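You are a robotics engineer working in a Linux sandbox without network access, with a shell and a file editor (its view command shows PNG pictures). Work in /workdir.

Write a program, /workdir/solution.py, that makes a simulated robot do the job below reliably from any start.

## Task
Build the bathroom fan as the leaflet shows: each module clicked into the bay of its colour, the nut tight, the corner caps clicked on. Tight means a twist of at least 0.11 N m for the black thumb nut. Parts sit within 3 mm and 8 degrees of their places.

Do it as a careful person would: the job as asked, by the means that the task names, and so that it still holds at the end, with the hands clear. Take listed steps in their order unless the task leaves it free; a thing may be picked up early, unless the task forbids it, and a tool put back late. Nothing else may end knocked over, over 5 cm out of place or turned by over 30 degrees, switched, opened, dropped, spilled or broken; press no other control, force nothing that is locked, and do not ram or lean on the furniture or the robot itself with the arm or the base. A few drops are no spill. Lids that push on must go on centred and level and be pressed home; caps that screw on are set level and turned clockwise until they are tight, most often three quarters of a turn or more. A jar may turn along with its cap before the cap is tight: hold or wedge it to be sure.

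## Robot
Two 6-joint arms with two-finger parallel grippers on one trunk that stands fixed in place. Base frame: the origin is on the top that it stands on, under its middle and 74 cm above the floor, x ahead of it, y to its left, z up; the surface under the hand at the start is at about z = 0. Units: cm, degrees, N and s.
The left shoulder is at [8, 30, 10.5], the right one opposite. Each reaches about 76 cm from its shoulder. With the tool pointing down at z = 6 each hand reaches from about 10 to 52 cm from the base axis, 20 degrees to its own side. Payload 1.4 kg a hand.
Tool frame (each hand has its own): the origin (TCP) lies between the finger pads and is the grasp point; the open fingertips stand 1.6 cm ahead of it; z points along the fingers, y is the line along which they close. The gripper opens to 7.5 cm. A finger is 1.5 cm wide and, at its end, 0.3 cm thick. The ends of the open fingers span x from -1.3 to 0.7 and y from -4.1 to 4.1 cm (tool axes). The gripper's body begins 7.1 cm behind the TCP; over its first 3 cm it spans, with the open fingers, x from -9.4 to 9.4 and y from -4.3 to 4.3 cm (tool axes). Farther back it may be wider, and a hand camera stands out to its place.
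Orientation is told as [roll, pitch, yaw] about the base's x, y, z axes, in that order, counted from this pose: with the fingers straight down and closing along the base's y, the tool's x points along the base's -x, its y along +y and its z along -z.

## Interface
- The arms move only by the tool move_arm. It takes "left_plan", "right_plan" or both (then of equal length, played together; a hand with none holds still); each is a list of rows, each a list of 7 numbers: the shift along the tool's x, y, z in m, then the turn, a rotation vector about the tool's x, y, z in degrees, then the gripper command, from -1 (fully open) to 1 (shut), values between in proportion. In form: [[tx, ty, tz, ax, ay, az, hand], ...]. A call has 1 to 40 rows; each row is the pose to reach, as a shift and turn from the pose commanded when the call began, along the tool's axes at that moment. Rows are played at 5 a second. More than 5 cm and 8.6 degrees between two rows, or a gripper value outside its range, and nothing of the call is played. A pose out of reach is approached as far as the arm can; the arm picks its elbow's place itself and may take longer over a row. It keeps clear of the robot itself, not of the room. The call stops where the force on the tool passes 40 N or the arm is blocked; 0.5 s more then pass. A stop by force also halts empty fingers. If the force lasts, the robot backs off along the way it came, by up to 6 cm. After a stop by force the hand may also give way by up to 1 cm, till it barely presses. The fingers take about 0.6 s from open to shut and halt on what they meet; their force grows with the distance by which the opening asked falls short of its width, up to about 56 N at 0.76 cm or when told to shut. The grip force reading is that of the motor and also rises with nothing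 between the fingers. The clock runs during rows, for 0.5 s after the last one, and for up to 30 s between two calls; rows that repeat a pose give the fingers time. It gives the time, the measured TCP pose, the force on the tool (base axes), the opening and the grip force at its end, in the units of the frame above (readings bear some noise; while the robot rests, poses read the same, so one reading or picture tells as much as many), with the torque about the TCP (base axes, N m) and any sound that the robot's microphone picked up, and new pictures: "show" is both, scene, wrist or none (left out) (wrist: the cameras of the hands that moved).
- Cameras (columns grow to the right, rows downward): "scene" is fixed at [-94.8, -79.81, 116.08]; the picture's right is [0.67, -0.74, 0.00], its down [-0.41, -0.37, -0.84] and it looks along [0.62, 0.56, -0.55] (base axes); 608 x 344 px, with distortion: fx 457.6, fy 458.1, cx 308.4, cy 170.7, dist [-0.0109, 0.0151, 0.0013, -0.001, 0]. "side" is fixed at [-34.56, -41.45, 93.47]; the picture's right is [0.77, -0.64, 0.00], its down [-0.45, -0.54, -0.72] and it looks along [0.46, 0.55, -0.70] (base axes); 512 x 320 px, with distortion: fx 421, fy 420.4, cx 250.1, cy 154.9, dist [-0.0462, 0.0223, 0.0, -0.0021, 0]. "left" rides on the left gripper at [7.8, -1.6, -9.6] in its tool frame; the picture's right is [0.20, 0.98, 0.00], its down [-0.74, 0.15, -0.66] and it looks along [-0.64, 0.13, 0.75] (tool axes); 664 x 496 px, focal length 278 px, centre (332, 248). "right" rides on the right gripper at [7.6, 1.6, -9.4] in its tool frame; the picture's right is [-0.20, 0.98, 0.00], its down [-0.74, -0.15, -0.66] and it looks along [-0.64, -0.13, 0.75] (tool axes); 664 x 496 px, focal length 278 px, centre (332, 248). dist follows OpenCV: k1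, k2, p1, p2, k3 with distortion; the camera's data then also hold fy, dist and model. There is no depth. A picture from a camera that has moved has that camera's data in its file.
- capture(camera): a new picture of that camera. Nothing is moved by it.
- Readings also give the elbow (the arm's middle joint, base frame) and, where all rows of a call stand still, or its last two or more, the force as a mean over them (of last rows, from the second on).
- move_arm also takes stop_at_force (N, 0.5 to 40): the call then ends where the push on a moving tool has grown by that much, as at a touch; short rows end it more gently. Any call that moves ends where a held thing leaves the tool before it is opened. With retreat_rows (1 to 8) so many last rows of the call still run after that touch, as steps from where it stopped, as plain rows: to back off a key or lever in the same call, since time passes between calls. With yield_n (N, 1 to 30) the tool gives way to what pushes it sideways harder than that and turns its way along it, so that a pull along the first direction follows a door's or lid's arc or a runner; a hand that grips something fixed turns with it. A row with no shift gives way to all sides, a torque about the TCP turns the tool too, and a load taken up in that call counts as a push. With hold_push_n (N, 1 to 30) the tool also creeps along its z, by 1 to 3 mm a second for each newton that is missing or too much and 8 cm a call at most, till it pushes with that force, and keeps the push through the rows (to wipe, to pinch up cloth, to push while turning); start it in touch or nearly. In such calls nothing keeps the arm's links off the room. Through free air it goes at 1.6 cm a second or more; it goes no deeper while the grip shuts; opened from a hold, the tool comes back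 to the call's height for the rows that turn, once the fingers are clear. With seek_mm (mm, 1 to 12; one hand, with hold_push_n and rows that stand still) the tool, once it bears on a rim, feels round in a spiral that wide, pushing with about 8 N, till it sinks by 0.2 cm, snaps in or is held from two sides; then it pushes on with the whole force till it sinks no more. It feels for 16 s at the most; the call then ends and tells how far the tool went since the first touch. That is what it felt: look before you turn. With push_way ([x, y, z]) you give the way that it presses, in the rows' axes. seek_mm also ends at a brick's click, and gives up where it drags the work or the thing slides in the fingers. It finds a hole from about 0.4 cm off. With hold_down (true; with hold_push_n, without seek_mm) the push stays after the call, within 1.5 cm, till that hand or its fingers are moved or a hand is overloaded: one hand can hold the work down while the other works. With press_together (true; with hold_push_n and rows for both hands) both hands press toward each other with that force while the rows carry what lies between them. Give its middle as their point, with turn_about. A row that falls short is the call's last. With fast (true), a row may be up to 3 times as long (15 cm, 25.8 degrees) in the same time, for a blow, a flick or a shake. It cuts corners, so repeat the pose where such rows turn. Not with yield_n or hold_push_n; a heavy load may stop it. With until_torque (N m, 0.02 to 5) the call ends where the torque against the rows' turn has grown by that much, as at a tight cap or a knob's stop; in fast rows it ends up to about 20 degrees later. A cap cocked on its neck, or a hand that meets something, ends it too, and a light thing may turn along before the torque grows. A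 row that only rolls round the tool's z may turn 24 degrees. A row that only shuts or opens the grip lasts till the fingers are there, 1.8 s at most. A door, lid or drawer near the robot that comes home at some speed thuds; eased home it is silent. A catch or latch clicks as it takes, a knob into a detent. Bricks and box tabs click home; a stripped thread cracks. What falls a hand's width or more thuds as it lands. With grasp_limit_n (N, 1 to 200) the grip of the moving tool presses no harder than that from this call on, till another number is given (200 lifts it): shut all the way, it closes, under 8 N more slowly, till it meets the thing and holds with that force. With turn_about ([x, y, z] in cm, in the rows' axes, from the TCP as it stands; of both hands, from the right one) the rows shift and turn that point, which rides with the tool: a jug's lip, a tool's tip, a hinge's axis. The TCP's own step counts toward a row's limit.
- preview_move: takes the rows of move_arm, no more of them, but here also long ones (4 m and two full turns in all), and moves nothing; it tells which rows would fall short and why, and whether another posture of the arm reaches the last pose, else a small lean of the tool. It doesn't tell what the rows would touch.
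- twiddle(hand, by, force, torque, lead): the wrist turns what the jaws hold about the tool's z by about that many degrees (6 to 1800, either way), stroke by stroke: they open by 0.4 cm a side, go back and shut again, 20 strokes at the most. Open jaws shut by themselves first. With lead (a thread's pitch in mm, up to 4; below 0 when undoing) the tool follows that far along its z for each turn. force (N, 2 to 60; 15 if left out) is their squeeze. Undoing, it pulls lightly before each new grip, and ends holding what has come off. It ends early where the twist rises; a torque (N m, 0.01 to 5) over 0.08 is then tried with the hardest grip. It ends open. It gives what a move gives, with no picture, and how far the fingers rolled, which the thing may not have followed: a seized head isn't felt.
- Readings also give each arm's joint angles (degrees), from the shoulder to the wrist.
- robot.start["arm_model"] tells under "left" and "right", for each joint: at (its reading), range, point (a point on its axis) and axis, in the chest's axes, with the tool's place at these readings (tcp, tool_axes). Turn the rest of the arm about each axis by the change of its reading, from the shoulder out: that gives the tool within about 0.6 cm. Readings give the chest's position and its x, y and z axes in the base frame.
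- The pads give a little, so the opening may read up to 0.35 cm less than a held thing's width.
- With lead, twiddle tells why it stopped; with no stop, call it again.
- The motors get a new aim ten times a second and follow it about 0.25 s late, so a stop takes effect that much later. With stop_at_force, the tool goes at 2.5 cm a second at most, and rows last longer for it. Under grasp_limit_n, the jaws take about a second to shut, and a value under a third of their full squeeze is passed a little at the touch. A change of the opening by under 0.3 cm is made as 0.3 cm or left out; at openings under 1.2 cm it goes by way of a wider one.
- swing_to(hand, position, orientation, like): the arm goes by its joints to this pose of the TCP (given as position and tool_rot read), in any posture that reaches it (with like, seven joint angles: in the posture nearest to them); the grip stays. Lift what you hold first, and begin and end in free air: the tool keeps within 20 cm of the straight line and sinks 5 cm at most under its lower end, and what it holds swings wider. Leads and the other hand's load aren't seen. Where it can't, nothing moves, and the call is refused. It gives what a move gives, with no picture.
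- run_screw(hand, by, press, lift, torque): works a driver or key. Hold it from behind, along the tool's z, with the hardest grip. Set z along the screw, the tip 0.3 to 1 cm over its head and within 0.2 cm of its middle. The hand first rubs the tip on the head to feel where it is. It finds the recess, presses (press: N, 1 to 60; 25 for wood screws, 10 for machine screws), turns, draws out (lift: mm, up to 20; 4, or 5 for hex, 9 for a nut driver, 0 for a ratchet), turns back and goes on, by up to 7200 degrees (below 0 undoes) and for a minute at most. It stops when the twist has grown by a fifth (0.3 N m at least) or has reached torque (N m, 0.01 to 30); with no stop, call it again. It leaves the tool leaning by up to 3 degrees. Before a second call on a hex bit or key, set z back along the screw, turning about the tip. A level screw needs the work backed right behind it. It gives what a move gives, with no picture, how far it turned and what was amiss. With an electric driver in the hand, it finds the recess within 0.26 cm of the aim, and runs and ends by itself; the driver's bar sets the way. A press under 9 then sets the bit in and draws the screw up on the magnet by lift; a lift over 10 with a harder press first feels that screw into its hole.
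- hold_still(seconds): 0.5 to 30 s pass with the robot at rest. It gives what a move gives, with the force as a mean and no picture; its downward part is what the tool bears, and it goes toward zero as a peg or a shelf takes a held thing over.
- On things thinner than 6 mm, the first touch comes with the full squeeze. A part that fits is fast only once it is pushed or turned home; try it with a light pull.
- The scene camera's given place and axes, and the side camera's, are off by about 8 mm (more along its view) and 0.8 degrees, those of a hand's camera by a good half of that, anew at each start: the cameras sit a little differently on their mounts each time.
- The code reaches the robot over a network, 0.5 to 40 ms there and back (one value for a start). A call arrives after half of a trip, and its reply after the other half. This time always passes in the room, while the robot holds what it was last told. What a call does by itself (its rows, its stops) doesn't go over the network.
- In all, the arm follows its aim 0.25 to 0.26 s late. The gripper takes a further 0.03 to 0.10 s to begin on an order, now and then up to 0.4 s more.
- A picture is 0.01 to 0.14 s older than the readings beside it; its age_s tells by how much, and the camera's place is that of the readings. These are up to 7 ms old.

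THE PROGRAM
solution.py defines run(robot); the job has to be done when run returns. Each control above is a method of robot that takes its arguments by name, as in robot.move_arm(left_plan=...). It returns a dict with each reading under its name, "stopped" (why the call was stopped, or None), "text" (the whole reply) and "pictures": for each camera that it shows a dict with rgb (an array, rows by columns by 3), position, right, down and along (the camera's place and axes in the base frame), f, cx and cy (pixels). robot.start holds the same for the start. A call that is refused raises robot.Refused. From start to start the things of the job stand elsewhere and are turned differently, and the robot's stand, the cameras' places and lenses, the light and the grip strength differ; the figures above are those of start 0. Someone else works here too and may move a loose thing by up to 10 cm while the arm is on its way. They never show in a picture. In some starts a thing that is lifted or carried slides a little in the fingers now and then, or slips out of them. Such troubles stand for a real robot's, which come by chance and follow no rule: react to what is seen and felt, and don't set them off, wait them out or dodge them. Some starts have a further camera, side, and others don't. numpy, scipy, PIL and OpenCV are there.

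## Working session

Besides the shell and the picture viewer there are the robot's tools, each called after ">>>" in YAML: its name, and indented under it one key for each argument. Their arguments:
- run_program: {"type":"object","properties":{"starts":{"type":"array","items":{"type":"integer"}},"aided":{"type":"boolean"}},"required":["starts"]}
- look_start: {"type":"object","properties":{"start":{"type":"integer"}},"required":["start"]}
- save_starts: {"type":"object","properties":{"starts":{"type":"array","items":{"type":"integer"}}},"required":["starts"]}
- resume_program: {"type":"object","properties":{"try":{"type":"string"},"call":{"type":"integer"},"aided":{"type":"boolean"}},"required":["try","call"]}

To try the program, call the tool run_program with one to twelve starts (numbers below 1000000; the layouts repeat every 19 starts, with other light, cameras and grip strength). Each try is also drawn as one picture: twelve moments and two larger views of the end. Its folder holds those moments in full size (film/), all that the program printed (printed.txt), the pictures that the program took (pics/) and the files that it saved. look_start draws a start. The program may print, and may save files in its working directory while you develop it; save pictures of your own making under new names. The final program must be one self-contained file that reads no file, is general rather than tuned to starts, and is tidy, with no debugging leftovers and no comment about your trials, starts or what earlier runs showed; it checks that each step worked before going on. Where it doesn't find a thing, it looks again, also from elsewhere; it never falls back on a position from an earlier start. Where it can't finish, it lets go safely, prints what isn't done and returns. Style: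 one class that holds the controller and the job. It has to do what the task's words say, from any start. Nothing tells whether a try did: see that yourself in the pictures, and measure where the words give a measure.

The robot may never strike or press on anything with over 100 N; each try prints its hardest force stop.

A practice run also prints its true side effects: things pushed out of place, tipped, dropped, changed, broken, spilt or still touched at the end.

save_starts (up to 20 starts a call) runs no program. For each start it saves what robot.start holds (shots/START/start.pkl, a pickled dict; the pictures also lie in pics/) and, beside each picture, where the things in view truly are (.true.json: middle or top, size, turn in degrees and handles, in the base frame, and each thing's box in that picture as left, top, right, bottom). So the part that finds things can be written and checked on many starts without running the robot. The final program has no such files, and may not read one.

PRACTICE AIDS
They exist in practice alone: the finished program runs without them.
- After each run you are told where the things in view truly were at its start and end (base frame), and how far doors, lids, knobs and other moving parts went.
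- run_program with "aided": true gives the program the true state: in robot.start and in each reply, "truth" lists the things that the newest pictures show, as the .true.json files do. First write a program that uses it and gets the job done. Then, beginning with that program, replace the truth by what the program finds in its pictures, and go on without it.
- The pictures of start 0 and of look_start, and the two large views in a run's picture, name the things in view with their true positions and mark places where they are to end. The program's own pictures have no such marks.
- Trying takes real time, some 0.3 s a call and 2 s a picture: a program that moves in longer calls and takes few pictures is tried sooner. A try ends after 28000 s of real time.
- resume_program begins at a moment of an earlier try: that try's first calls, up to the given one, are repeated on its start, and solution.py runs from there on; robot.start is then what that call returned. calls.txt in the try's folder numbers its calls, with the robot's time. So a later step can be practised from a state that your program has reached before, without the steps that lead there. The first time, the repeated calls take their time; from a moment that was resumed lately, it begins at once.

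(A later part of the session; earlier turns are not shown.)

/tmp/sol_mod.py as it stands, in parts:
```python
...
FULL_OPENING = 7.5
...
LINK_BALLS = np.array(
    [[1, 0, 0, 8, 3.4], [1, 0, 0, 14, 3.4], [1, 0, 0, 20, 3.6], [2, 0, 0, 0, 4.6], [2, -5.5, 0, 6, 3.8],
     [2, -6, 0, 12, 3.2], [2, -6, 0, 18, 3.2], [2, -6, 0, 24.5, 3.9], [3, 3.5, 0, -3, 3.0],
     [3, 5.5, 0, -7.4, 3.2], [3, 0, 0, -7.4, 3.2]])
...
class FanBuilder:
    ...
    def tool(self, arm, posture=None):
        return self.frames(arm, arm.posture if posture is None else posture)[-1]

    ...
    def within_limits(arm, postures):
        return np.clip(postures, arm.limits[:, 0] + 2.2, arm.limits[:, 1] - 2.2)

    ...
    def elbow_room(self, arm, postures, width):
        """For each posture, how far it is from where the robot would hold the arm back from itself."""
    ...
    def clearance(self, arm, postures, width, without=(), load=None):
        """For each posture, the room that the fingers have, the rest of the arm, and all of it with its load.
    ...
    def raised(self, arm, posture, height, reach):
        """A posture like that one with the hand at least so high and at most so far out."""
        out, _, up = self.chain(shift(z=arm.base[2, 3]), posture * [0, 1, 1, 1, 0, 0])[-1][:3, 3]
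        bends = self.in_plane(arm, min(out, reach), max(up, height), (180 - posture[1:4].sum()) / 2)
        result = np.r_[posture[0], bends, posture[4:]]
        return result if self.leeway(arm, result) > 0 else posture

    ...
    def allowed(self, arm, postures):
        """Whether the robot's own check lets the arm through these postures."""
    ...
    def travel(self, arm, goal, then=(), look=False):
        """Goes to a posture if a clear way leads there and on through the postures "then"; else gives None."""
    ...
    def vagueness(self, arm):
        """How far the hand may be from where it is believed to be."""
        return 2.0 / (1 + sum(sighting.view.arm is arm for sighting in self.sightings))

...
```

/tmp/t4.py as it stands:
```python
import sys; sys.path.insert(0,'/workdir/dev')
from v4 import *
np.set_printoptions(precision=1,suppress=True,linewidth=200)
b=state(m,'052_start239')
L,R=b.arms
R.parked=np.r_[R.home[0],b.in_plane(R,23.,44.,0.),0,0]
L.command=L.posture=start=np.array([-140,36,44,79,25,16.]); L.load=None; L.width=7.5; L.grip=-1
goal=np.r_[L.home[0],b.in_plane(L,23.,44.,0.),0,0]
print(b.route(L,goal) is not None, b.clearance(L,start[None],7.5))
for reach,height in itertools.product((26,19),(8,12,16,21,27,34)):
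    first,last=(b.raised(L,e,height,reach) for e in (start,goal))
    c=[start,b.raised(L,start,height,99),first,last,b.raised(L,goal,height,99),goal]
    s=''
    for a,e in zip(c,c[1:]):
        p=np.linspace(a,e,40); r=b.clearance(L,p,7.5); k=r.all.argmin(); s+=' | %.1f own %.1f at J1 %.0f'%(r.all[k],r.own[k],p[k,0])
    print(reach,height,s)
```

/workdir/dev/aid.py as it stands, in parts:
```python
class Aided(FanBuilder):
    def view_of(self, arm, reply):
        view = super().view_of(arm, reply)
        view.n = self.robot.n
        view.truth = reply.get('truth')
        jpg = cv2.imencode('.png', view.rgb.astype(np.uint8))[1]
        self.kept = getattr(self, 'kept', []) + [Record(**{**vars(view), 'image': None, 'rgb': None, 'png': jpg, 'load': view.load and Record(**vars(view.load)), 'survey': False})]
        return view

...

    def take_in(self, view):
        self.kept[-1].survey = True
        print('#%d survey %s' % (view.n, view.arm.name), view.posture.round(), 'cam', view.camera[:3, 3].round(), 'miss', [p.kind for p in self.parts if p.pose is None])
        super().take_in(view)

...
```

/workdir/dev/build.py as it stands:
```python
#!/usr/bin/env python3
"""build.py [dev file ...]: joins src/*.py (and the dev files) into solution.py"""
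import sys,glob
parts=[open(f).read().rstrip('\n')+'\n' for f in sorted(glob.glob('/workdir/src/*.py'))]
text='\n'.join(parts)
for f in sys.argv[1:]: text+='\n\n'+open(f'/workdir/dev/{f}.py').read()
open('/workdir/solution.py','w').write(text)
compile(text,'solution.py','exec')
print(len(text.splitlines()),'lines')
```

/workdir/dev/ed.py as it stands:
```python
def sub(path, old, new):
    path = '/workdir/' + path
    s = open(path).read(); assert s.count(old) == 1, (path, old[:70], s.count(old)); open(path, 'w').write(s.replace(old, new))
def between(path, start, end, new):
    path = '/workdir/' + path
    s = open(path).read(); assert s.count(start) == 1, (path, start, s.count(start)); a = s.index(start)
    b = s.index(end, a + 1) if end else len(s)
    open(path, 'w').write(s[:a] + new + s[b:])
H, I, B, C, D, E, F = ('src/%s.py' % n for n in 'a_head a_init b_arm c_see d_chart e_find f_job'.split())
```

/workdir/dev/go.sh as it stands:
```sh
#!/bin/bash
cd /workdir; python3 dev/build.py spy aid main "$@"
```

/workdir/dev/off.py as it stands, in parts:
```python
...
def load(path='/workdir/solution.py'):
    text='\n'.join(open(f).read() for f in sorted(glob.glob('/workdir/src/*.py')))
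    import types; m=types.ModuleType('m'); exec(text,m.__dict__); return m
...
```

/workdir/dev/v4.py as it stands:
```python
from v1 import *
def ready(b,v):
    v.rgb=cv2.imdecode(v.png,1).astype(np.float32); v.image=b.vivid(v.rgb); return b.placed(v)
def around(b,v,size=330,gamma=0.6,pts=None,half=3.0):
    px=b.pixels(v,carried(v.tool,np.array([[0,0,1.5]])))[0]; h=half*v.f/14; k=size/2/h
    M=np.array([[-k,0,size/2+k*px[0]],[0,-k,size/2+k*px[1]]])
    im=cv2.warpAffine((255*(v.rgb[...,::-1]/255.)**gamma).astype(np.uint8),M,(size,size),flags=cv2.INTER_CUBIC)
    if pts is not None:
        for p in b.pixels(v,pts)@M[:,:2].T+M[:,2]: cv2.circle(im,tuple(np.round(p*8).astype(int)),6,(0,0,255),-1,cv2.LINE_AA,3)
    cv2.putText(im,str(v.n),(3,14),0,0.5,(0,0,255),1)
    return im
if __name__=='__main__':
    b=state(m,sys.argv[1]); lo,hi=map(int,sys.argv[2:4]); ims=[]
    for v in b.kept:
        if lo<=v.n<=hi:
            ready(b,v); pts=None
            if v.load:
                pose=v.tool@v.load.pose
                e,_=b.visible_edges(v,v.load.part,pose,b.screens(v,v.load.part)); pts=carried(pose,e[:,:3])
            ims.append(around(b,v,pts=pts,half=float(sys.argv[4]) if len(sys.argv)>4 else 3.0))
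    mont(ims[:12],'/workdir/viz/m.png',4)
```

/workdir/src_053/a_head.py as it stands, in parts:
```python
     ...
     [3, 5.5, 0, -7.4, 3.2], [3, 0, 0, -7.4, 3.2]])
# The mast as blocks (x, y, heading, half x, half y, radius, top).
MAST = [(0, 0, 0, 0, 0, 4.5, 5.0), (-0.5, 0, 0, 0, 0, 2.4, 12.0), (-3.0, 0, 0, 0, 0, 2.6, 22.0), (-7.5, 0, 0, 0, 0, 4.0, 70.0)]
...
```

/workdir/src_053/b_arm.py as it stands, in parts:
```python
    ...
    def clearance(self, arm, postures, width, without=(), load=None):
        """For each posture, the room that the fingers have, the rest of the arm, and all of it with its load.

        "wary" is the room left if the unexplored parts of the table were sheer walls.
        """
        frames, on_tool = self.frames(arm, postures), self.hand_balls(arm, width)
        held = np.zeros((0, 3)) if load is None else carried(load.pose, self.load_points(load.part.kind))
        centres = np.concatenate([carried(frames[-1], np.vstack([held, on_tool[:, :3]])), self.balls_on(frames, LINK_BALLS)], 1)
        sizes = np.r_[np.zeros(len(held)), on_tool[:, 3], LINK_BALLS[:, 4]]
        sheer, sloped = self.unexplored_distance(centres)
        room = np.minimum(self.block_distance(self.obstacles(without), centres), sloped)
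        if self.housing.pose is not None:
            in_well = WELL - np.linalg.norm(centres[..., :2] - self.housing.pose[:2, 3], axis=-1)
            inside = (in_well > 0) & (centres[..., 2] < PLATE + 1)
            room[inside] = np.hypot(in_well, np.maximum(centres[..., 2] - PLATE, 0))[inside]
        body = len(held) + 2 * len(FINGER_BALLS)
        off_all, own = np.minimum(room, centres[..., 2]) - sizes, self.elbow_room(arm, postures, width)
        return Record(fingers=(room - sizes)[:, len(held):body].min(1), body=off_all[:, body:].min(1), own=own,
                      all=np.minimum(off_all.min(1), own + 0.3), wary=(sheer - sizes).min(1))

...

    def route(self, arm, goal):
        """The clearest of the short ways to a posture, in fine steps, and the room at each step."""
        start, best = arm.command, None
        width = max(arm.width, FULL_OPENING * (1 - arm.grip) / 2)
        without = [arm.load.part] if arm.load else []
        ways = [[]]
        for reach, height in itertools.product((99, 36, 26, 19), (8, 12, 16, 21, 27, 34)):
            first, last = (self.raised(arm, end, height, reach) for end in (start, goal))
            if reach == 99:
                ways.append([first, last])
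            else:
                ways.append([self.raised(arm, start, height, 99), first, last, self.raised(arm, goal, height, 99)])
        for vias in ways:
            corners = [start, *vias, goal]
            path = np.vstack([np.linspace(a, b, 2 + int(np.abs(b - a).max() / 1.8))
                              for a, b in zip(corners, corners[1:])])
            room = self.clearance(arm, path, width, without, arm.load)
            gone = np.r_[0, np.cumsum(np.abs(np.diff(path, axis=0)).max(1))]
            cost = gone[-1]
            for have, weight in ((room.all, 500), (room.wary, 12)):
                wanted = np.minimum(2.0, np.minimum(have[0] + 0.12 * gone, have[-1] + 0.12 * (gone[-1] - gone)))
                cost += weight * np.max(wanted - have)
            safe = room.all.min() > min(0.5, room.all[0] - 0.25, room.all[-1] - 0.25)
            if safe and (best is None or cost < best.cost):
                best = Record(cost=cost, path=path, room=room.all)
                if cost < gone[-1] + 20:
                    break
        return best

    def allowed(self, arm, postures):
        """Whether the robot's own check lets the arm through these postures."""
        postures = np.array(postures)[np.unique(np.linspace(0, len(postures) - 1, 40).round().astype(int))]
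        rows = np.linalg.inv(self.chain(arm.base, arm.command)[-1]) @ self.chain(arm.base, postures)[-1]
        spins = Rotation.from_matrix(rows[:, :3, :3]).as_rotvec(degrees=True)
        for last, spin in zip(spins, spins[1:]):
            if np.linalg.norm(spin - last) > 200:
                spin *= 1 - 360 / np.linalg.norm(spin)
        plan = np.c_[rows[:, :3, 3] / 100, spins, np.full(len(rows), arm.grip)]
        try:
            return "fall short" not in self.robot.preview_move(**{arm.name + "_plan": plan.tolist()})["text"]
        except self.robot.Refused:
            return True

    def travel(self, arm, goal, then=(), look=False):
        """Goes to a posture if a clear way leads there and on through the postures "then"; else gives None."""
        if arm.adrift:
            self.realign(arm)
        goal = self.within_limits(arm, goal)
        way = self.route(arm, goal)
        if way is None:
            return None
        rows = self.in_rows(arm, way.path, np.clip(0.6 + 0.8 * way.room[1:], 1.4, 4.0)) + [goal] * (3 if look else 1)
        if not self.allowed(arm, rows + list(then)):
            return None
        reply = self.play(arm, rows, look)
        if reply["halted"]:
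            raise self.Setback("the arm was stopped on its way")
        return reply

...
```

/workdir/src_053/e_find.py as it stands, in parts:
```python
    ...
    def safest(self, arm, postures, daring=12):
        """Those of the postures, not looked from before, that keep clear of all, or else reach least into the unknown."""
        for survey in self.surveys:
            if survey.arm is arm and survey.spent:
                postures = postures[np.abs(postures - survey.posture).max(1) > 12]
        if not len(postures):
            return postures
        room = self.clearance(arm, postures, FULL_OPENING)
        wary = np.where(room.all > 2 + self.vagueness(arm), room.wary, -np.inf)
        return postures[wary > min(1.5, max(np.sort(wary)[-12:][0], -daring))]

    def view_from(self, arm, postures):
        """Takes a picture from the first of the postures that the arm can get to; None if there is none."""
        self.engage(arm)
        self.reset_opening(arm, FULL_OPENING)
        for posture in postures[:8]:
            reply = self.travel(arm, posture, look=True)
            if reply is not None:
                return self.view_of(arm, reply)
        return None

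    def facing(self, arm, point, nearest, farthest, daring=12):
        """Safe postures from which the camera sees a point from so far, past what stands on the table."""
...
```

```bash
cd /workdir/dev; python3 - <<'EOF'
from ed import *
sub(B,'''        "wary" is the room left if the unexplored parts of the table were sheer walls.
''','''        "wary" and "elbow" are the room left if the unexplored parts of the table were sheer walls.
''')
sub(B,'''        off_all, own = np.minimum(room, centres[..., 2]) - sizes, self.elbow_room(arm, postures, width)
''','''        off_all, wary = np.minimum(room, centres[..., 2]) - sizes, sheer - sizes
        own = self.elbow_room(arm, postures, width)
''')
sub(B,'''wary=(sheer - sizes).min(1))''','''wary=wary.min(1), elbow=wary[:, ELBOW - len(LINK_BALLS)])''')
sub(H,'''# The mast as blocks''','''ELBOW = 3                                                       # which of them
# The mast as blocks''')
between(B,'    def route(self, arm, goal):','    def allowed(self','''    def detours(self, arm, start, goal):
        """Lists of postures by which to go from one to another: directly, with the hand raised, or drawn in too."""
        yield []
        for reach, height in itertools.product((99, 36, 26, 19), (8, 12, 16, 21, 27, 34)):
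            yield [self.raised(arm, end, height, out) for end, out in ((start, 99), (start, reach), (goal, reach), (goal, 99))]

    def route(self, arm, start, goal):
        """The clearest of the short ways between postures, in fine steps, and the room at each step; or None.

        If need be, the arm begins by straightening its wrist and swinging aside.
        """
        width, best = max(arm.width, FULL_OPENING * (1 - arm.grip) / 2), None
        without = [arm.load.part] if arm.load else []
        dodges = self.within_limits(arm, start * [1, 1, 1, 1, 0, 1] + np.outer([0, 12, -12], np.eye(6)[0]))
        for first in (start, *dodges):
            for vias in self.detours(arm, first, goal):
                corners = [start, first, *vias, goal]
                path = np.vstack([np.linspace(a, b, 2 + int(np.abs(b - a).max() / 1.8)) for a, b in zip(corners, corners[1:])])
                room = self.clearance(arm, path, width, without, arm.load)
                gone = np.r_[0, np.cumsum(np.abs(np.diff(path, axis=0)).max(1))]
                cost = gone[-1]
                for have, weight in ((room.all, 500), (room.wary, 12), (room.elbow + 1, 60)):
                    wanted = np.minimum(2.0, np.minimum(have[0] + 0.12 * gone, have[-1] + 0.12 * (gone[-1] - gone)))
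                    cost += weight * np.max(wanted - have)
                safe = room.all.min() > min(0.5, room.all[0] - 0.25, room.all[-1] - 0.25)
                if safe and (best is None or cost < best.cost):
                    best = Record(cost=cost, path=path, room=room.all)
                    if cost < gone[-1] + 20:
                        break
            if best:
                break
        return best

''')
sub(B,"way = self.route(arm, goal)","way = self.route(arm, arm.command, goal)")
sub(E,"np.where(room.all > 2 + self.vagueness(arm), room.wary, -np.inf)","np.where((room.all > 2 + self.vagueness(arm)) & (room.elbow > 1), room.wary, -np.inf)")
sub(E,'''from the first of the postures that the arm can get to; None''','''from the first of the postures that the arm can get to and back from; None''')
sub(E,'''            reply = self.travel(arm, posture, look=True)
            if reply is not None:
                return self.view_of(arm, reply)
        return None

    def facing''','''            reply = self.route(arm, posture, arm.parked) and self.travel(arm, posture, look=True)
            if reply:
                return self.view_of(arm, reply)
        return None

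    def facing''')
import re
s=open('aid.py').read()
if 'def travel' not in s:
    s=s.replace('''    def take_in(self, view):''','''    def travel(self, arm, goal, then=(), look=False):
        way = self.route(arm, arm.command, self.within_limits(arm, goal))
        if way is not None:
            room = self.clearance(arm, way.path, arm.width)
            k = room.wary.argmin()
            if room.wary[k] < 0 or room.elbow.min() < 0.5:
                print('    DARE %s wary %.1f at' % (arm.name, room.wary[k]), self.tool(arm, way.path[k])[:3, 3].round(), 'end %.1f elbow %.1f' % (room.wary[-1], room.elbow.min()))
        return super().travel(arm, goal, then, look)

    def take_in(self, view):''',1)
    open('aid.py','w').write(s)
EOF
grep -n "route(" ../src/*.py aid.py; sed -i 's/b.route(L,goal) is not None/b.route(L,start,goal)/; /^for reach/,$d' /tmp/t4.py; sed -i 's/^print(b.route.*/import time; t=time.time(); w=b.route(L,start,goal); print(time.time()-t, w and (w.cost,w.room.min(),w.path[::12]))/' /tmp/t4.py; python3 /tmp/t4.py
```

```text
../src/b_arm.py:305:    def route(self, arm, start, goal):
../src/b_arm.py:351:        way = self.route(arm, arm.command, goal)
../src/e_find.py:41:            reply = self.route(arm, posture, arm.parked) and self.travel(arm, posture, look=True)
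aid.py:31:        way = self.route(arm, arm.command, self.within_limits(arm, goal))
1.4991753101348877 (np.float64(-102.59497042591002), np.float64(2.8947973251342773), array([[-140. ,   36. ,   44. ,   79. ,   25. ,   16. ],
       [-140. ,   36. ,   44. ,   79. ,    3.6,   16. ],
       [-140. ,   20.3,   52.8,   66.4,    0. ,   16. ],
       [-140. ,    0.6,   69.3,   73.4,    0. ,   16. ],
       [-140. ,  -20.8,   87.2,   81. ,    0. ,   16. ],
       [-125.7,  -26. ,   88.2,   82.9,    0. ,   14.4],
       [-104.2,  -25.8,   83. ,   82.8,    0. ,   11.9],
       [ -82.8,  -25.6,   77.7,   82.8,    0. ,    9.4],
       [ -61.3,  -25.3,   72.5,   82.8,    0. ,    7. ],
       [ -39.8,  -25.1,   67.2,   82.7,    0. ,    4.5],
       [ -18.4,  -24.9,   62. ,   82.7,    0. ,    2.1],
       [  -0.5,  -23.2,   57.7,   81. ,    0. ,    0. ]]))
```

```bash
cd /workdir/dev; python3 - <<'EOF'
from ed import *
sub(B,"cost += weight * np.max(wanted - have)","cost += weight * np.max(wanted - have, initial=0)")
EOF
python3 /tmp/t4.py; cd ..; dev/go.sh job
```

```text
1.703251600265503 (np.float64(344.8036921412287), np.float64(2.8947973251342773), array([[-140. ,   36. ,   44. ,   79. ,   25. ,   16. ],
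       [-140. ,   36. ,   44. ,   79. ,    3.6,   16. ],
       [-140. ,   20.3,   52.8,   66.4,    0. ,   16. ],
       [-140. ,    0.6,   69.3,   73.4,    0. ,   16. ],
       [-140. ,  -20.8,   87.2,   81. ,    0. ,   16. ],
       [-125.7,  -26. ,   88.2,   82.9,    0. ,   14.4],
       [-104.2,  -25.8,   83. ,   82.8,    0. ,   11.9],
       [ -82.8,  -25.6,   77.7,   82.8,    0. ,    9.4],
       [ -61.3,  -25.3,   72.5,   82.8,    0. ,    7. ],
       [ -39.8,  -25.1,   67.2,   82.7,    0. ,    4.5],
       [ -18.4,  -24.9,   62. ,   82.7,    0. ,    2.1],
       [  -0.5,  -23.2,   57.7,   81. ,    0. ,    0. ]]))
2182 lines
```

>>> run_program:
  starts: [277,241,200,296,315,290,275,260,244,245,246,247]

```text
start 277: the program ran to its end; ended at 1203 s after 625 calls; force stops 0; side effects: none; picture: runs/056_start277/film.png
truly, at the start (base frame, cm): fan motor middle [44.3, 19.3, 3.6], turned 59.0 degrees; grey impeller middle [51.2, 16.6, 1.2], turned -158.0 degrees; fan grille middle [58.8, -4.8, 1.9], turned -170.0 degrees; green timer module middle [37.4, 16.4, 0.9], turned -43.0 degrees; blue damp sensor middle [1.9, 9.3, 0.9], turned 100.0 degrees; black thumb nut middle [23.6, 21.2, 0.7], turned 52.0 degrees; grey corner cap middle [41.4, -11.0, 0.7], turned 165.0 degrees; fan housing middle [35.0, 3.5, 5.9], turned -180.0 degrees
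truly, at the end (base frame, cm): fan motor middle [34.9, 3.5, 5.4], turned 178.0 degrees; grey impeller middle [35.0, 3.6, 6.7], turned -101.0 degrees; fan grille middle [34.9, 3.5, 9.5], turned -180.0 degrees; green timer module middle [34.9, -2.7, 8.3], turned -1.0 degrees; orange terminal block middle [34.9, 9.6, 8.3], turned 180.0 degrees; black capacitor middle [41.1, 3.4, 8.3], turned 1.0 degrees; blue damp sensor middle [28.8, 3.4, 8.3], turned 180.0 degrees; black thumb nut middle [34.9, 3.5, 8.6], turned 111.0 degrees; grey corner cap middle [41.5, 10.0, 10.5], turned -166.0 degrees
DONE t=1203

start 241: the program ran to its end; ended at 1189 s after 624 calls; force stops 0; side effects: none; picture: runs/056_start241/film.png
truly, at the start (base frame, cm): fan motor middle [17.6, 46.6, 3.6], turned 41.0 degrees; grey impeller middle [30.9, 64.9, 1.2], turned 89.0 degrees; fan grille middle [34.6, 47.9, 1.9], turned 81.0 degrees; green timer module middle [17.4, -9.5, 0.9], turned 92.0 degrees; orange terminal block middle [23.4, 10.9, 0.9], turned 4.0 degrees; black capacitor middle [40.2, 23.4, 0.9], turned 162.0 degrees; blue damp sensor middle [35.9, 7.5, 0.9], turned -141.0 degrees; black thumb nut middle [7.3, 13.7, 0.7], turned -77.0 degrees; grey corner cap middle [28.9, 10.9, 0.7], turned 83.0 degrees; grey corner cap middle [39.0, -16.4, 0.7], turned 92.0 degrees; grey corner cap middle [11.7, -2.9, 0.7], turned 74.0 degrees; grey corner cap middle [21.6, 5.9, 0.7], turned 178.0 degrees; fan carton middle [52.1, -26.9, 8.5], turned -99.0 degrees; fan housing middle [26.5, 25.0, 5.9], turned -90.0 degrees; leaflet middle [61.8, 12.9, 13.3], turned -90.0 degrees
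truly, at the end (base frame, cm): grey impeller middle [26.5, 25.0, 6.7], turned -40.0 degrees; fan grille middle [26.6, 25.0, 9.5], turned 0.0 degrees; green timer module middle [32.7, 25.0, 8.3], turned 89.0 degrees; black capacitor middle [26.5, 31.1, 8.3], turned 90.0 degrees; grey corner cap middle [19.9, 18.4, 10.5], turned 83.0 degrees; grey corner cap middle [33.1, 31.6, 10.5], turned -178.0 degrees; grey corner cap middle [33.1, 18.4, 10.5], turned 134.0 degrees; fan carton middle [52.3, -27.1, 8.5], turned -99.0 degrees
DONE t=1189

start 200: the program ran to its end; ended at 1252 s after 635 calls; force stops 0; side effects: none; picture: runs/056_start200/film.png
truly, at the start (base frame, cm): fan motor middle [40.5, 26.4, 3.6], turned 70.0 degrees; grey impeller middle [12.8, 59.6, 1.2], turned 46.0 degrees; fan grille middle [32.7, 46.1, 1.9], turned -119.0 degrees; green timer module middle [39.3, 16.7, 0.9], turned 51.0 degrees; orange terminal block middle [38.3, -0.9, 0.9], turned 36.0 degrees; black capacitor middle [29.2, 9.8, 0.9], turned -111.0 degrees; blue damp sensor middle [20.2, 5.6, 0.9], turned -122.0 degrees; black thumb nut middle [35.7, 11.6, 0.7], turned -165.0 degrees; grey corner cap middle [11.0, 4.5, 0.7], turned 154.0 degrees; grey corner cap middle [19.9, -14.5, 0.7], turned 101.0 degrees; grey corner cap middle [43.5, -10.2, 0.7], turned 68.0 degrees; grey corner cap middle [48.1, 6.0, 0.7], turned 162.0 degrees; fan carton middle [52.0, -27.0, 8.5], turned -99.0 degrees; fan housing middle [26.5, 25.0, 5.9], turned -90.0 degrees; leaflet middle [62.0, 34.1, 13.3], turned -88.0 degrees
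truly, at the end (base frame, cm): fan motor middle [26.5, 25.0, 5.4], turned -92.0 degrees; grey impeller middle [26.4, 25.1, 6.7], turned -40.0 degrees; fan grille middle [26.5, 25.0, 9.5], turned 180.0 degrees; green timer module middle [32.6, 25.0, 8.3], turned -91.0 degrees; orange terminal block middle [20.3, 25.0, 8.3], turned -91.0 degrees; black capacitor middle [26.5, 31.2, 8.3], turned -90.0 degrees; blue damp sensor middle [26.4, 18.9, 8.3], turned -90.0 degrees; black thumb nut middle [26.5, 25.0, 8.6], turned -157.0 degrees; grey corner cap middle [33.1, 31.6, 10.5], turned 71.0 degrees; grey corner cap middle [33.0, 18.4, 10.5], turned 99.0 degrees; grey corner cap middle [19.8, 18.4, 10.5], turned 162.0 degrees; fan carton middle [52.0, -27.0, 8.5], turned -99.0 degrees
DONE t=1252

start 296: the program ran to its end; ended at 1934 s after 861 calls; force stops 3, the hardest at 40 N; side effects: none; picture: runs/056_start296/film.png
truly, at the start (base frame, cm): fan motor middle [44.3, 19.3, 3.6], turned 59.0 degrees; grey impeller middle [51.2, 16.6, 1.2], turned -158.0 degrees; fan grille middle [58.8, -4.8, 1.9], turned -170.0 degrees; green timer module middle [37.4, 16.4, 0.9], turned -43.0 degrees; black capacitor middle [30.8, -10.1, 0.9], turned 7.0 degrees; blue damp sensor middle [1.9, 9.3, 0.9], turned 100.0 degrees; black thumb nut middle [23.6, 21.2, 0.7], turned 52.0 degrees; grey corner cap middle [41.4, -11.0, 0.7], turned 165.0 degrees; grey corner cap middle [16.9, -17.2, 0.7], turned 131.0 degrees; grey corner cap middle [25.5, -13.1, 0.7], turned 65.0 degrees; grey corner cap middle [15.8, 19.8, 0.7], turned 139.0 degrees; fan housing middle [35.0, 3.5, 5.9], turned -180.0 degrees
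truly, at the end (base frame, cm): fan motor middle [34.9, 3.5, 5.4], turned -2.0 degrees; grey impeller middle [35.1, 3.5, 6.7], turned 167.0 degrees; fan grille middle [34.9, 3.5, 9.5], turned -180.0 degrees; green timer module middle [34.9, -2.6, 8.3], turned -1.0 degrees; black capacitor middle [41.1, 3.5, 8.3], turned -1.0 degrees; grey corner cap middle [41.6, 10.1, 10.5], turned -167.0 degrees; grey corner cap middle [28.4, 10.1, 10.5], turned 131.0 degrees; grey corner cap middle [41.5, -3.1, 10.5], turned 96.0 degrees; grey corner cap middle [28.3, -3.1, 10.5], turned -93.0 degrees
DONE t=1934

start 315: the program ran to its end; ended at 1204 s after 623 calls; force stops 0; side effects: none; picture: runs/056_start315/film.png
truly, at the start (base frame, cm): fan motor middle [44.3, 19.3, 3.6], turned 59.0 degrees; grey impeller middle [51.2, 16.6, 1.2], turned -158.0 degrees; fan grille middle [58.8, -4.8, 1.9], turned -170.0 degrees; green timer module middle [37.4, 16.4, 0.9], turned -43.0 degrees; orange terminal block middle [8.0, -2.8, 0.9], turned -108.0 degrees; black capacitor middle [30.8, -10.1, 0.9], turned 7.0 degrees; blue damp sensor middle [1.9, 9.3, 0.9], turned 100.0 degrees; black thumb nut middle [23.6, 21.2, 0.7], turned 52.0 degrees; grey corner cap middle [41.4, -11.0, 0.7], turned 165.0 degrees; grey corner cap middle [16.9, -17.2, 0.7], turned 131.0 degrees; grey corner cap middle [25.5, -13.1, 0.7], turned 65.0 degrees; grey corner cap middle [15.8, 19.8, 0.7], turned 139.0 degrees; fan housing middle [35.0, 3.5, 5.9], turned -180.0 degrees
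truly, at the end (base frame, cm): fan motor middle [34.9, 3.4, 5.4], turned -2.0 degrees; grey impeller middle [35.0, 3.4, 6.7], turned -161.0 degrees; fan grille middle [34.9, 3.4, 9.5], turned -180.0 degrees; green timer module middle [34.9, -2.7, 8.3], turned 0.0 degrees; orange terminal block middle [34.9, 9.6, 8.3], turned -180.0 degrees; black capacitor middle [41.1, 3.4, 8.3], turned 0.0 degrees; blue damp sensor middle [28.8, 3.4, 8.3], turned 180.0 degrees; black thumb nut middle [34.9, 3.4, 8.6], turned 29.0 degrees; grey corner cap middle [28.3, 10.0, 10.5], turned -135.0 degrees; grey corner cap middle [28.3, -3.2, 10.5], turned 161.0 degrees; grey corner cap middle [41.5, -3.2, 10.5], turned 64.0 degrees; grey corner cap middle [41.5, 10.0, 10.5], turned 109.0 degrees
DONE t=1204

start 290: the program ran to its end; ended at 1193 s after 627 calls; force stops 0; side effects: none; picture: runs/056_start290/film.png
truly, at the start (base frame, cm): fan motor middle [41.9, 17.9, 3.6], turned -4.0 degrees; grey impeller middle [58.2, 11.9, 1.2], turned 118.0 degrees; fan grille middle [57.7, -9.8, 1.9], turned 106.0 degrees; green timer module middle [21.4, 14.5, 0.9], turned 44.0 degrees; orange terminal block middle [29.8, -16.4, 0.9], turned -96.0 degrees; black capacitor middle [48.3, 5.0, 0.9], turned 67.0 degrees; blue damp sensor middle [4.5, 12.6, 0.9], turned -131.0 degrees; black thumb nut middle [11.8, 11.8, 0.7], turned 9.0 degrees; grey corner cap middle [4.3, -8.2, 0.7], turned -164.0 degrees; grey corner cap middle [40.2, -9.0, 0.7], turned 107.0 degrees; grey corner cap middle [21.6, 1.4, 0.7], turned -103.0 degrees; grey corner cap middle [16.2, 24.3, 0.7], turned -117.0 degrees; leaflet middle [37.3, -34.8, 13.3], turned -178.0 degrees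; fan housing middle [35.0, 3.5, 5.9], turned 180.0 degrees
truly, at the end (base frame, cm): fan motor middle [34.9, 3.6, 5.4], turned -2.0 degrees; grey impeller middle [35.0, 3.5, 6.7], turned 142.0 degrees; fan grille middle [34.9, 3.5, 9.5], turned -180.0 degrees; green timer module middle [34.9, -2.6, 8.3], turned 0.0 degrees; orange terminal block middle [34.9, 9.7, 8.3], turned 180.0 degrees; blue damp sensor middle [28.8, 3.5, 8.3], turned 180.0 degrees; black thumb nut middle [34.9, 3.6, 8.6], turned 132.0 degrees; grey corner cap middle [28.3, -3.1, 10.5], turned -14.0 degrees; grey corner cap middle [28.3, 10.1, 10.5], turned -43.0 degrees; grey corner cap middle [41.5, 10.1, 10.5], turned -106.0 degrees; grey corner cap middle [41.5, -3.1, 10.5], turned -56.0 degrees; leaflet middle [37.3, -34.8, 13.3], turned -178.0 degrees
DONE t=1193

start 275: the program ran to its end; ended at 1214 s after 626 calls; force stops 0; side effects: none; picture: runs/056_start275/film.png
truly, at the start (base frame, cm): fan motor middle [53.2, -36.2, 3.6], turned 152.0 degrees; grey impeller middle [55.3, -62.8, 1.2], turned 67.0 degrees; fan grille middle [33.2, -52.5, 1.9], turned -43.0 degrees; green timer module middle [20.8, -13.2, 0.9], turned 178.0 degrees; orange terminal block middle [39.0, -17.7, 0.9], turned 36.0 degrees; black capacitor middle [33.0, -16.5, 0.9], turned -42.0 degrees; blue damp sensor middle [12.4, -20.8, 0.9], turned 22.0 degrees; black thumb nut middle [12.4, -34.4, 0.7], turned -91.0 degrees; grey corner cap middle [26.3, -14.8, 0.7], turned -145.0 degrees; grey corner cap middle [14.8, -15.0, 0.7], turned 142.0 degrees; grey corner cap middle [24.4, -9.1, 0.7], turned -22.0 degrees; grey corner cap middle [29.5, -6.7, 0.7], turned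 128.0 degrees; leaflet middle [1.3, -53.2, 13.3], turned 134.0 degrees; fan housing middle [27.2, -29.3, 5.9], turned 135.0 degrees
truly, at the end (base frame, cm): fan motor middle [27.3, -29.4, 5.4], turned 133.0 degrees; grey impeller middle [27.3, -29.5, 6.7], turned 165.0 degrees; fan grille middle [27.3, -29.3, 9.5], turned -45.0 degrees; green timer module middle [22.9, -33.7, 8.3], turned 136.0 degrees; orange terminal block middle [31.6, -25.0, 8.3], turned -44.0 degrees; black capacitor middle [31.6, -33.7, 8.3], turned -45.0 degrees; blue damp sensor middle [22.9, -25.0, 8.3], turned -45.0 degrees; black thumb nut middle [27.3, -29.4, 8.6], turned -49.0 degrees; grey corner cap middle [36.6, -29.4, 10.5], turned -130.0 degrees; grey corner cap middle [17.9, -29.4, 10.5], turned 97.0 degrees; grey corner cap middle [27.2, -20.0, 10.5], turned -38.0 degrees; grey corner cap middle [27.2, -38.7, 10.5], turned 53.0 degrees; leaflet middle [1.3, -53.2, 13.3], turned 134.0 degrees; fan housing middle [27.2, -29.4, 5.9], turned 135.0 degrees
DONE t=1214

start 260: the program ran to its end; ended at 1415 s after 686 calls; force stops 0; side effects: xfan carton was pushed out of place; picture: runs/056_start260/film.png
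truly, at the start (base frame, cm): fan motor middle [17.6, 46.6, 3.6], turned 41.0 degrees; grey impeller middle [30.9, 64.9, 1.2], turned 89.0 degrees; fan grille middle [34.6, 47.9, 1.9], turned 81.0 degrees; green timer module middle [17.4, -9.5, 0.9], turned 92.0 degrees; orange terminal block middle [23.4, 10.9, 0.9], turned 4.0 degrees; black capacitor middle [40.2, 23.4, 0.9], turned 162.0 degrees; blue damp sensor middle [35.9, 7.5, 0.9], turned -141.0 degrees; black thumb nut middle [7.3, 13.7, 0.7], turned -77.0 degrees; grey corner cap middle [28.9, 10.9, 0.7], turned 83.0 degrees; grey corner cap middle [39.0, -16.4, 0.7], turned 92.0 degrees; grey corner cap middle [11.7, -2.9, 0.7], turned 74.0 degrees; grey corner cap middle [21.6, 5.9, 0.7], turned 178.0 degrees; fan carton middle [52.1, -26.9, 8.5], turned -99.0 degrees; fan housing middle [26.5, 25.0, 5.9], turned -90.0 degrees; leaflet middle [61.8, 12.9, 13.3], turned -90.0 degrees
truly, at the end (base frame, cm): fan motor middle [26.5, 25.0, 5.4], turned -92.0 degrees; grey impeller middle [26.4, 25.0, 6.7], turned -25.0 degrees; fan grille middle [26.5, 25.0, 9.5], turned 0.0 degrees; green timer module middle [32.6, 25.0, 8.3], turned 90.0 degrees; black capacitor middle [26.5, 31.1, 8.3], turned 89.0 degrees; grey corner cap middle [19.9, 18.4, 10.5], turned 82.0 degrees; grey corner cap middle [33.1, 18.4, 10.5], turned 122.0 degrees; grey corner cap middle [33.1, 31.6, 10.5], turned 166.0 degrees; fan carton middle [55.7, -12.5, 8.5], turned -91.0 degrees
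DONE t=1415

start 244: the program ran to its end; ended at 1126 s after 606 calls; force stops 0; side effects: none; picture: runs/056_start244/film.png
truly, at the start (base frame, cm): fan motor middle [43.4, 24.6, 3.6], turned -70.0 degrees; grey impeller middle [19.7, 51.3, 1.2], turned 151.0 degrees; fan grille middle [40.8, 46.6, 1.9], turned 90.0 degrees; green timer module middle [47.3, 10.3, 0.9], turned 117.0 degrees; orange terminal block middle [18.7, 1.1, 0.9], turned 176.0 degrees; blue damp sensor middle [28.4, 6.5, 0.9], turned 129.0 degrees; black thumb nut middle [13.0, 12.6, 0.7], turned 141.0 degrees; grey corner cap middle [15.9, -10.5, 0.7], turned -89.0 degrees; grey corner cap middle [23.0, 8.6, 0.7], turned 46.0 degrees; grey corner cap middle [39.8, 17.4, 0.7], turned 90.0 degrees; grey corner cap middle [48.0, 4.0, 0.7], turned 42.0 degrees; fan carton middle [52.0, -27.0, 8.5], turned -99.0 degrees; fan housing middle [26.5, 25.0, 5.9], turned -90.0 degrees; leaflet middle [62.6, 18.6, 13.3], turned -89.0 degrees
truly, at the end (base frame, cm): fan motor middle [26.5, 25.0, 5.4], turned -92.0 degrees; grey impeller middle [26.5, 25.0, 6.7], turned 91.0 degrees; fan grille middle [26.5, 25.0, 9.5], turned 90.0 degrees; green timer module middle [32.6, 25.0, 8.3], turned 89.0 degrees; black capacitor middle [26.5, 31.2, 8.3], turned -91.0 degrees; grey corner cap middle [33.1, 31.6, 10.5], turned 2.0 degrees; grey corner cap middle [19.9, 18.5, 10.5], turned 31.0 degrees; grey corner cap middle [33.1, 18.4, 10.5], turned 71.0 degrees; fan carton middle [52.0, -27.0, 8.5], turned -99.0 degrees
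DONE t=1126

start 245: the program ran to its end; ended at 1218 s after 627 calls; force stops 0; side effects: none; picture: runs/056_start245/film.png
truly, at the start (base frame, cm): fan motor middle [13.7, 46.5, 3.6], turned -21.0 degrees; grey impeller middle [20.7, 66.9, 1.2], turned 53.0 degrees; fan grille middle [27.0, 48.5, 1.9], turned -89.0 degrees; green timer module middle [19.7, -12.7, 0.9], turned -13.0 degrees; orange terminal block middle [15.5, 4.8, 0.9], turned 5.0 degrees; black capacitor middle [11.6, 23.3, 0.9], turned 16.0 degrees; blue damp sensor middle [41.7, 24.6, 0.9], turned 9.0 degrees; black thumb nut middle [25.1, -12.7, 0.7], turned 14.0 degrees; grey corner cap middle [31.2, -10.6, 0.7], turned -51.0 degrees; grey corner cap middle [41.6, 34.5, 0.7], turned -1.0 degrees; grey corner cap middle [42.2, 20.5, 0.7], turned -157.0 degrees; grey corner cap middle [24.7, 5.5, 0.7], turned -63.0 degrees; fan carton middle [52.0, -27.0, 8.5], turned -99.0 degrees; fan housing middle [26.5, 25.0, 5.9], turned -90.0 degrees; leaflet middle [58.8, 29.6, 13.3], turned -100.0 degrees
truly, at the end (base frame, cm): fan motor middle [26.5, 24.9, 5.4], turned -92.0 degrees; grey impeller middle [26.4, 25.0, 6.7], turned -8.0 degrees; fan grille middle [26.5, 24.9, 9.5], turned 180.0 degrees; green timer module middle [32.7, 24.9, 8.3], turned -90.0 degrees; black capacitor middle [26.5, 31.1, 8.3], turned 90.0 degrees; grey corner cap middle [33.1, 31.5, 10.5], turned 129.0 degrees; grey corner cap middle [19.9, 18.4, 10.5], turned -151.0 degrees; grey corner cap middle [33.1, 18.3, 10.5], turned -33.0 degrees; fan carton middle [52.0, -27.0, 8.5], turned -99.0 degrees
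DONE t=1218

start 246: the program ran to its end; ended at 1343 s after 654 calls; force stops 0; side effects: none; picture: runs/056_start246/film.png
truly, at the start (base frame, cm): fan motor middle [42.4, 32.3, 3.6], turned -78.0 degrees; grey impeller middle [13.3, 55.6, 1.2], turned -105.0 degrees; fan grille middle [40.4, 51.6, 1.9], turned -47.0 degrees; green timer module middle [33.2, -4.6, 0.9], turned -33.0 degrees; orange terminal block middle [28.1, 0.7, 0.9], turned -152.0 degrees; black capacitor middle [11.5, -1.0, 0.9], turned -51.0 degrees; blue damp sensor middle [16.7, -6.1, 0.9], turned 45.0 degrees; black thumb nut middle [41.7, 23.4, 0.7], turned -131.0 degrees; grey corner cap middle [36.8, 13.4, 0.7], turned -169.0 degrees; grey corner cap middle [30.5, 9.6, 0.7], turned 116.0 degrees; grey corner cap middle [26.4, 5.1, 0.7], turned 39.0 degrees; grey corner cap middle [38.6, -10.8, 0.7], turned 176.0 degrees; fan carton middle [52.0, -27.0, 8.5], turned -99.0 degrees; fan housing middle [26.5, 25.0, 5.9], turned -90.0 degrees; leaflet middle [57.9, 15.4, 13.3], turned -94.0 degrees
truly, at the end (base frame, cm): fan motor middle [26.5, 24.9, 5.4], turned 89.0 degrees; grey impeller middle [26.6, 24.9, 6.7], turned 162.0 degrees; fan grille middle [26.5, 24.9, 9.5], turned -90.0 degrees; green timer module middle [32.6, 24.9, 8.3], turned -90.0 degrees; orange terminal block middle [20.4, 24.9, 8.3], turned -90.0 degrees; blue damp sensor middle [26.5, 18.8, 8.3], turned 90.0 degrees; black thumb nut middle [26.5, 24.9, 8.6], turned -94.0 degrees; grey corner cap middle [33.1, 18.3, 10.5], turned -106.0 degrees; grey corner cap middle [19.9, 18.3, 10.5], turned 119.0 degrees; grey corner cap middle [19.9, 31.5, 10.5], turned 102.0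 degrees; grey corner cap middle [33.1, 31.5, 10.5], turned -94.0 degrees; fan carton middle [52.0, -27.0, 8.5], turned -99.0 degrees
DONE t=1343

start 247: the program ran to its end; ended at 1389 s after 693 calls; force stops 0; side effects: none; picture: runs/056_start247/film.png
truly, at the start (base frame, cm): fan motor middle [15.5, 42.9, 3.6], turned 175.0 degrees; grey impeller middle [20.5, 63.3, 1.2], turned 104.0 degrees; fan grille middle [32.7, 47.2, 1.9], turned -83.0 degrees; green timer module middle [18.1, -9.2, 0.9], turned -92.0 degrees; orange terminal block middle [30.6, 6.7, 0.9], turned 16.0 degrees; black capacitor middle [11.6, 6.5, 0.9], turned -110.0 degrees; blue damp sensor middle [29.2, -12.7, 0.9], turned -71.0 degrees; black thumb nut middle [7.8, 16.1, 0.7], turned 176.0 degrees; grey corner cap middle [18.1, 6.4, 0.7], turned -106.0 degrees; grey corner cap middle [26.0, 1.7, 0.7], turned 71.0 degrees; grey corner cap middle [30.5, 2.7, 0.7], turned -82.0 degrees; grey corner cap middle [28.5, 11.9, 0.7], turned 161.0 degrees; fan carton middle [52.0, -27.0, 8.5], turned -99.0 degrees; fan housing middle [26.5, 25.0, 5.9], turned -90.0 degrees; leaflet middle [57.6, 18.7, 13.3], turned -103.0 degrees
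truly, at the end (base frame, cm): fan motor middle [26.5, 25.0, 5.4], turned 88.0 degrees; grey impeller middle [26.5, 25.0, 6.7], turned 5.0 degrees; fan grille middle [26.5, 25.1, 9.5], turned -90.0 degrees; green timer module middle [32.7, 25.1, 8.3], turned -89.0 degrees; grey corner cap middle [33.1, 31.7, 10.5], turned -46.0 degrees; grey corner cap middle [19.9, 18.5, 10.5], turned 73.0 degrees; grey corner cap middle [19.9, 31.7, 10.5], turned -21.0 degrees; grey corner cap middle [33.1, 18.5, 10.5], turned 101.0 degrees
DONE t=1389
```

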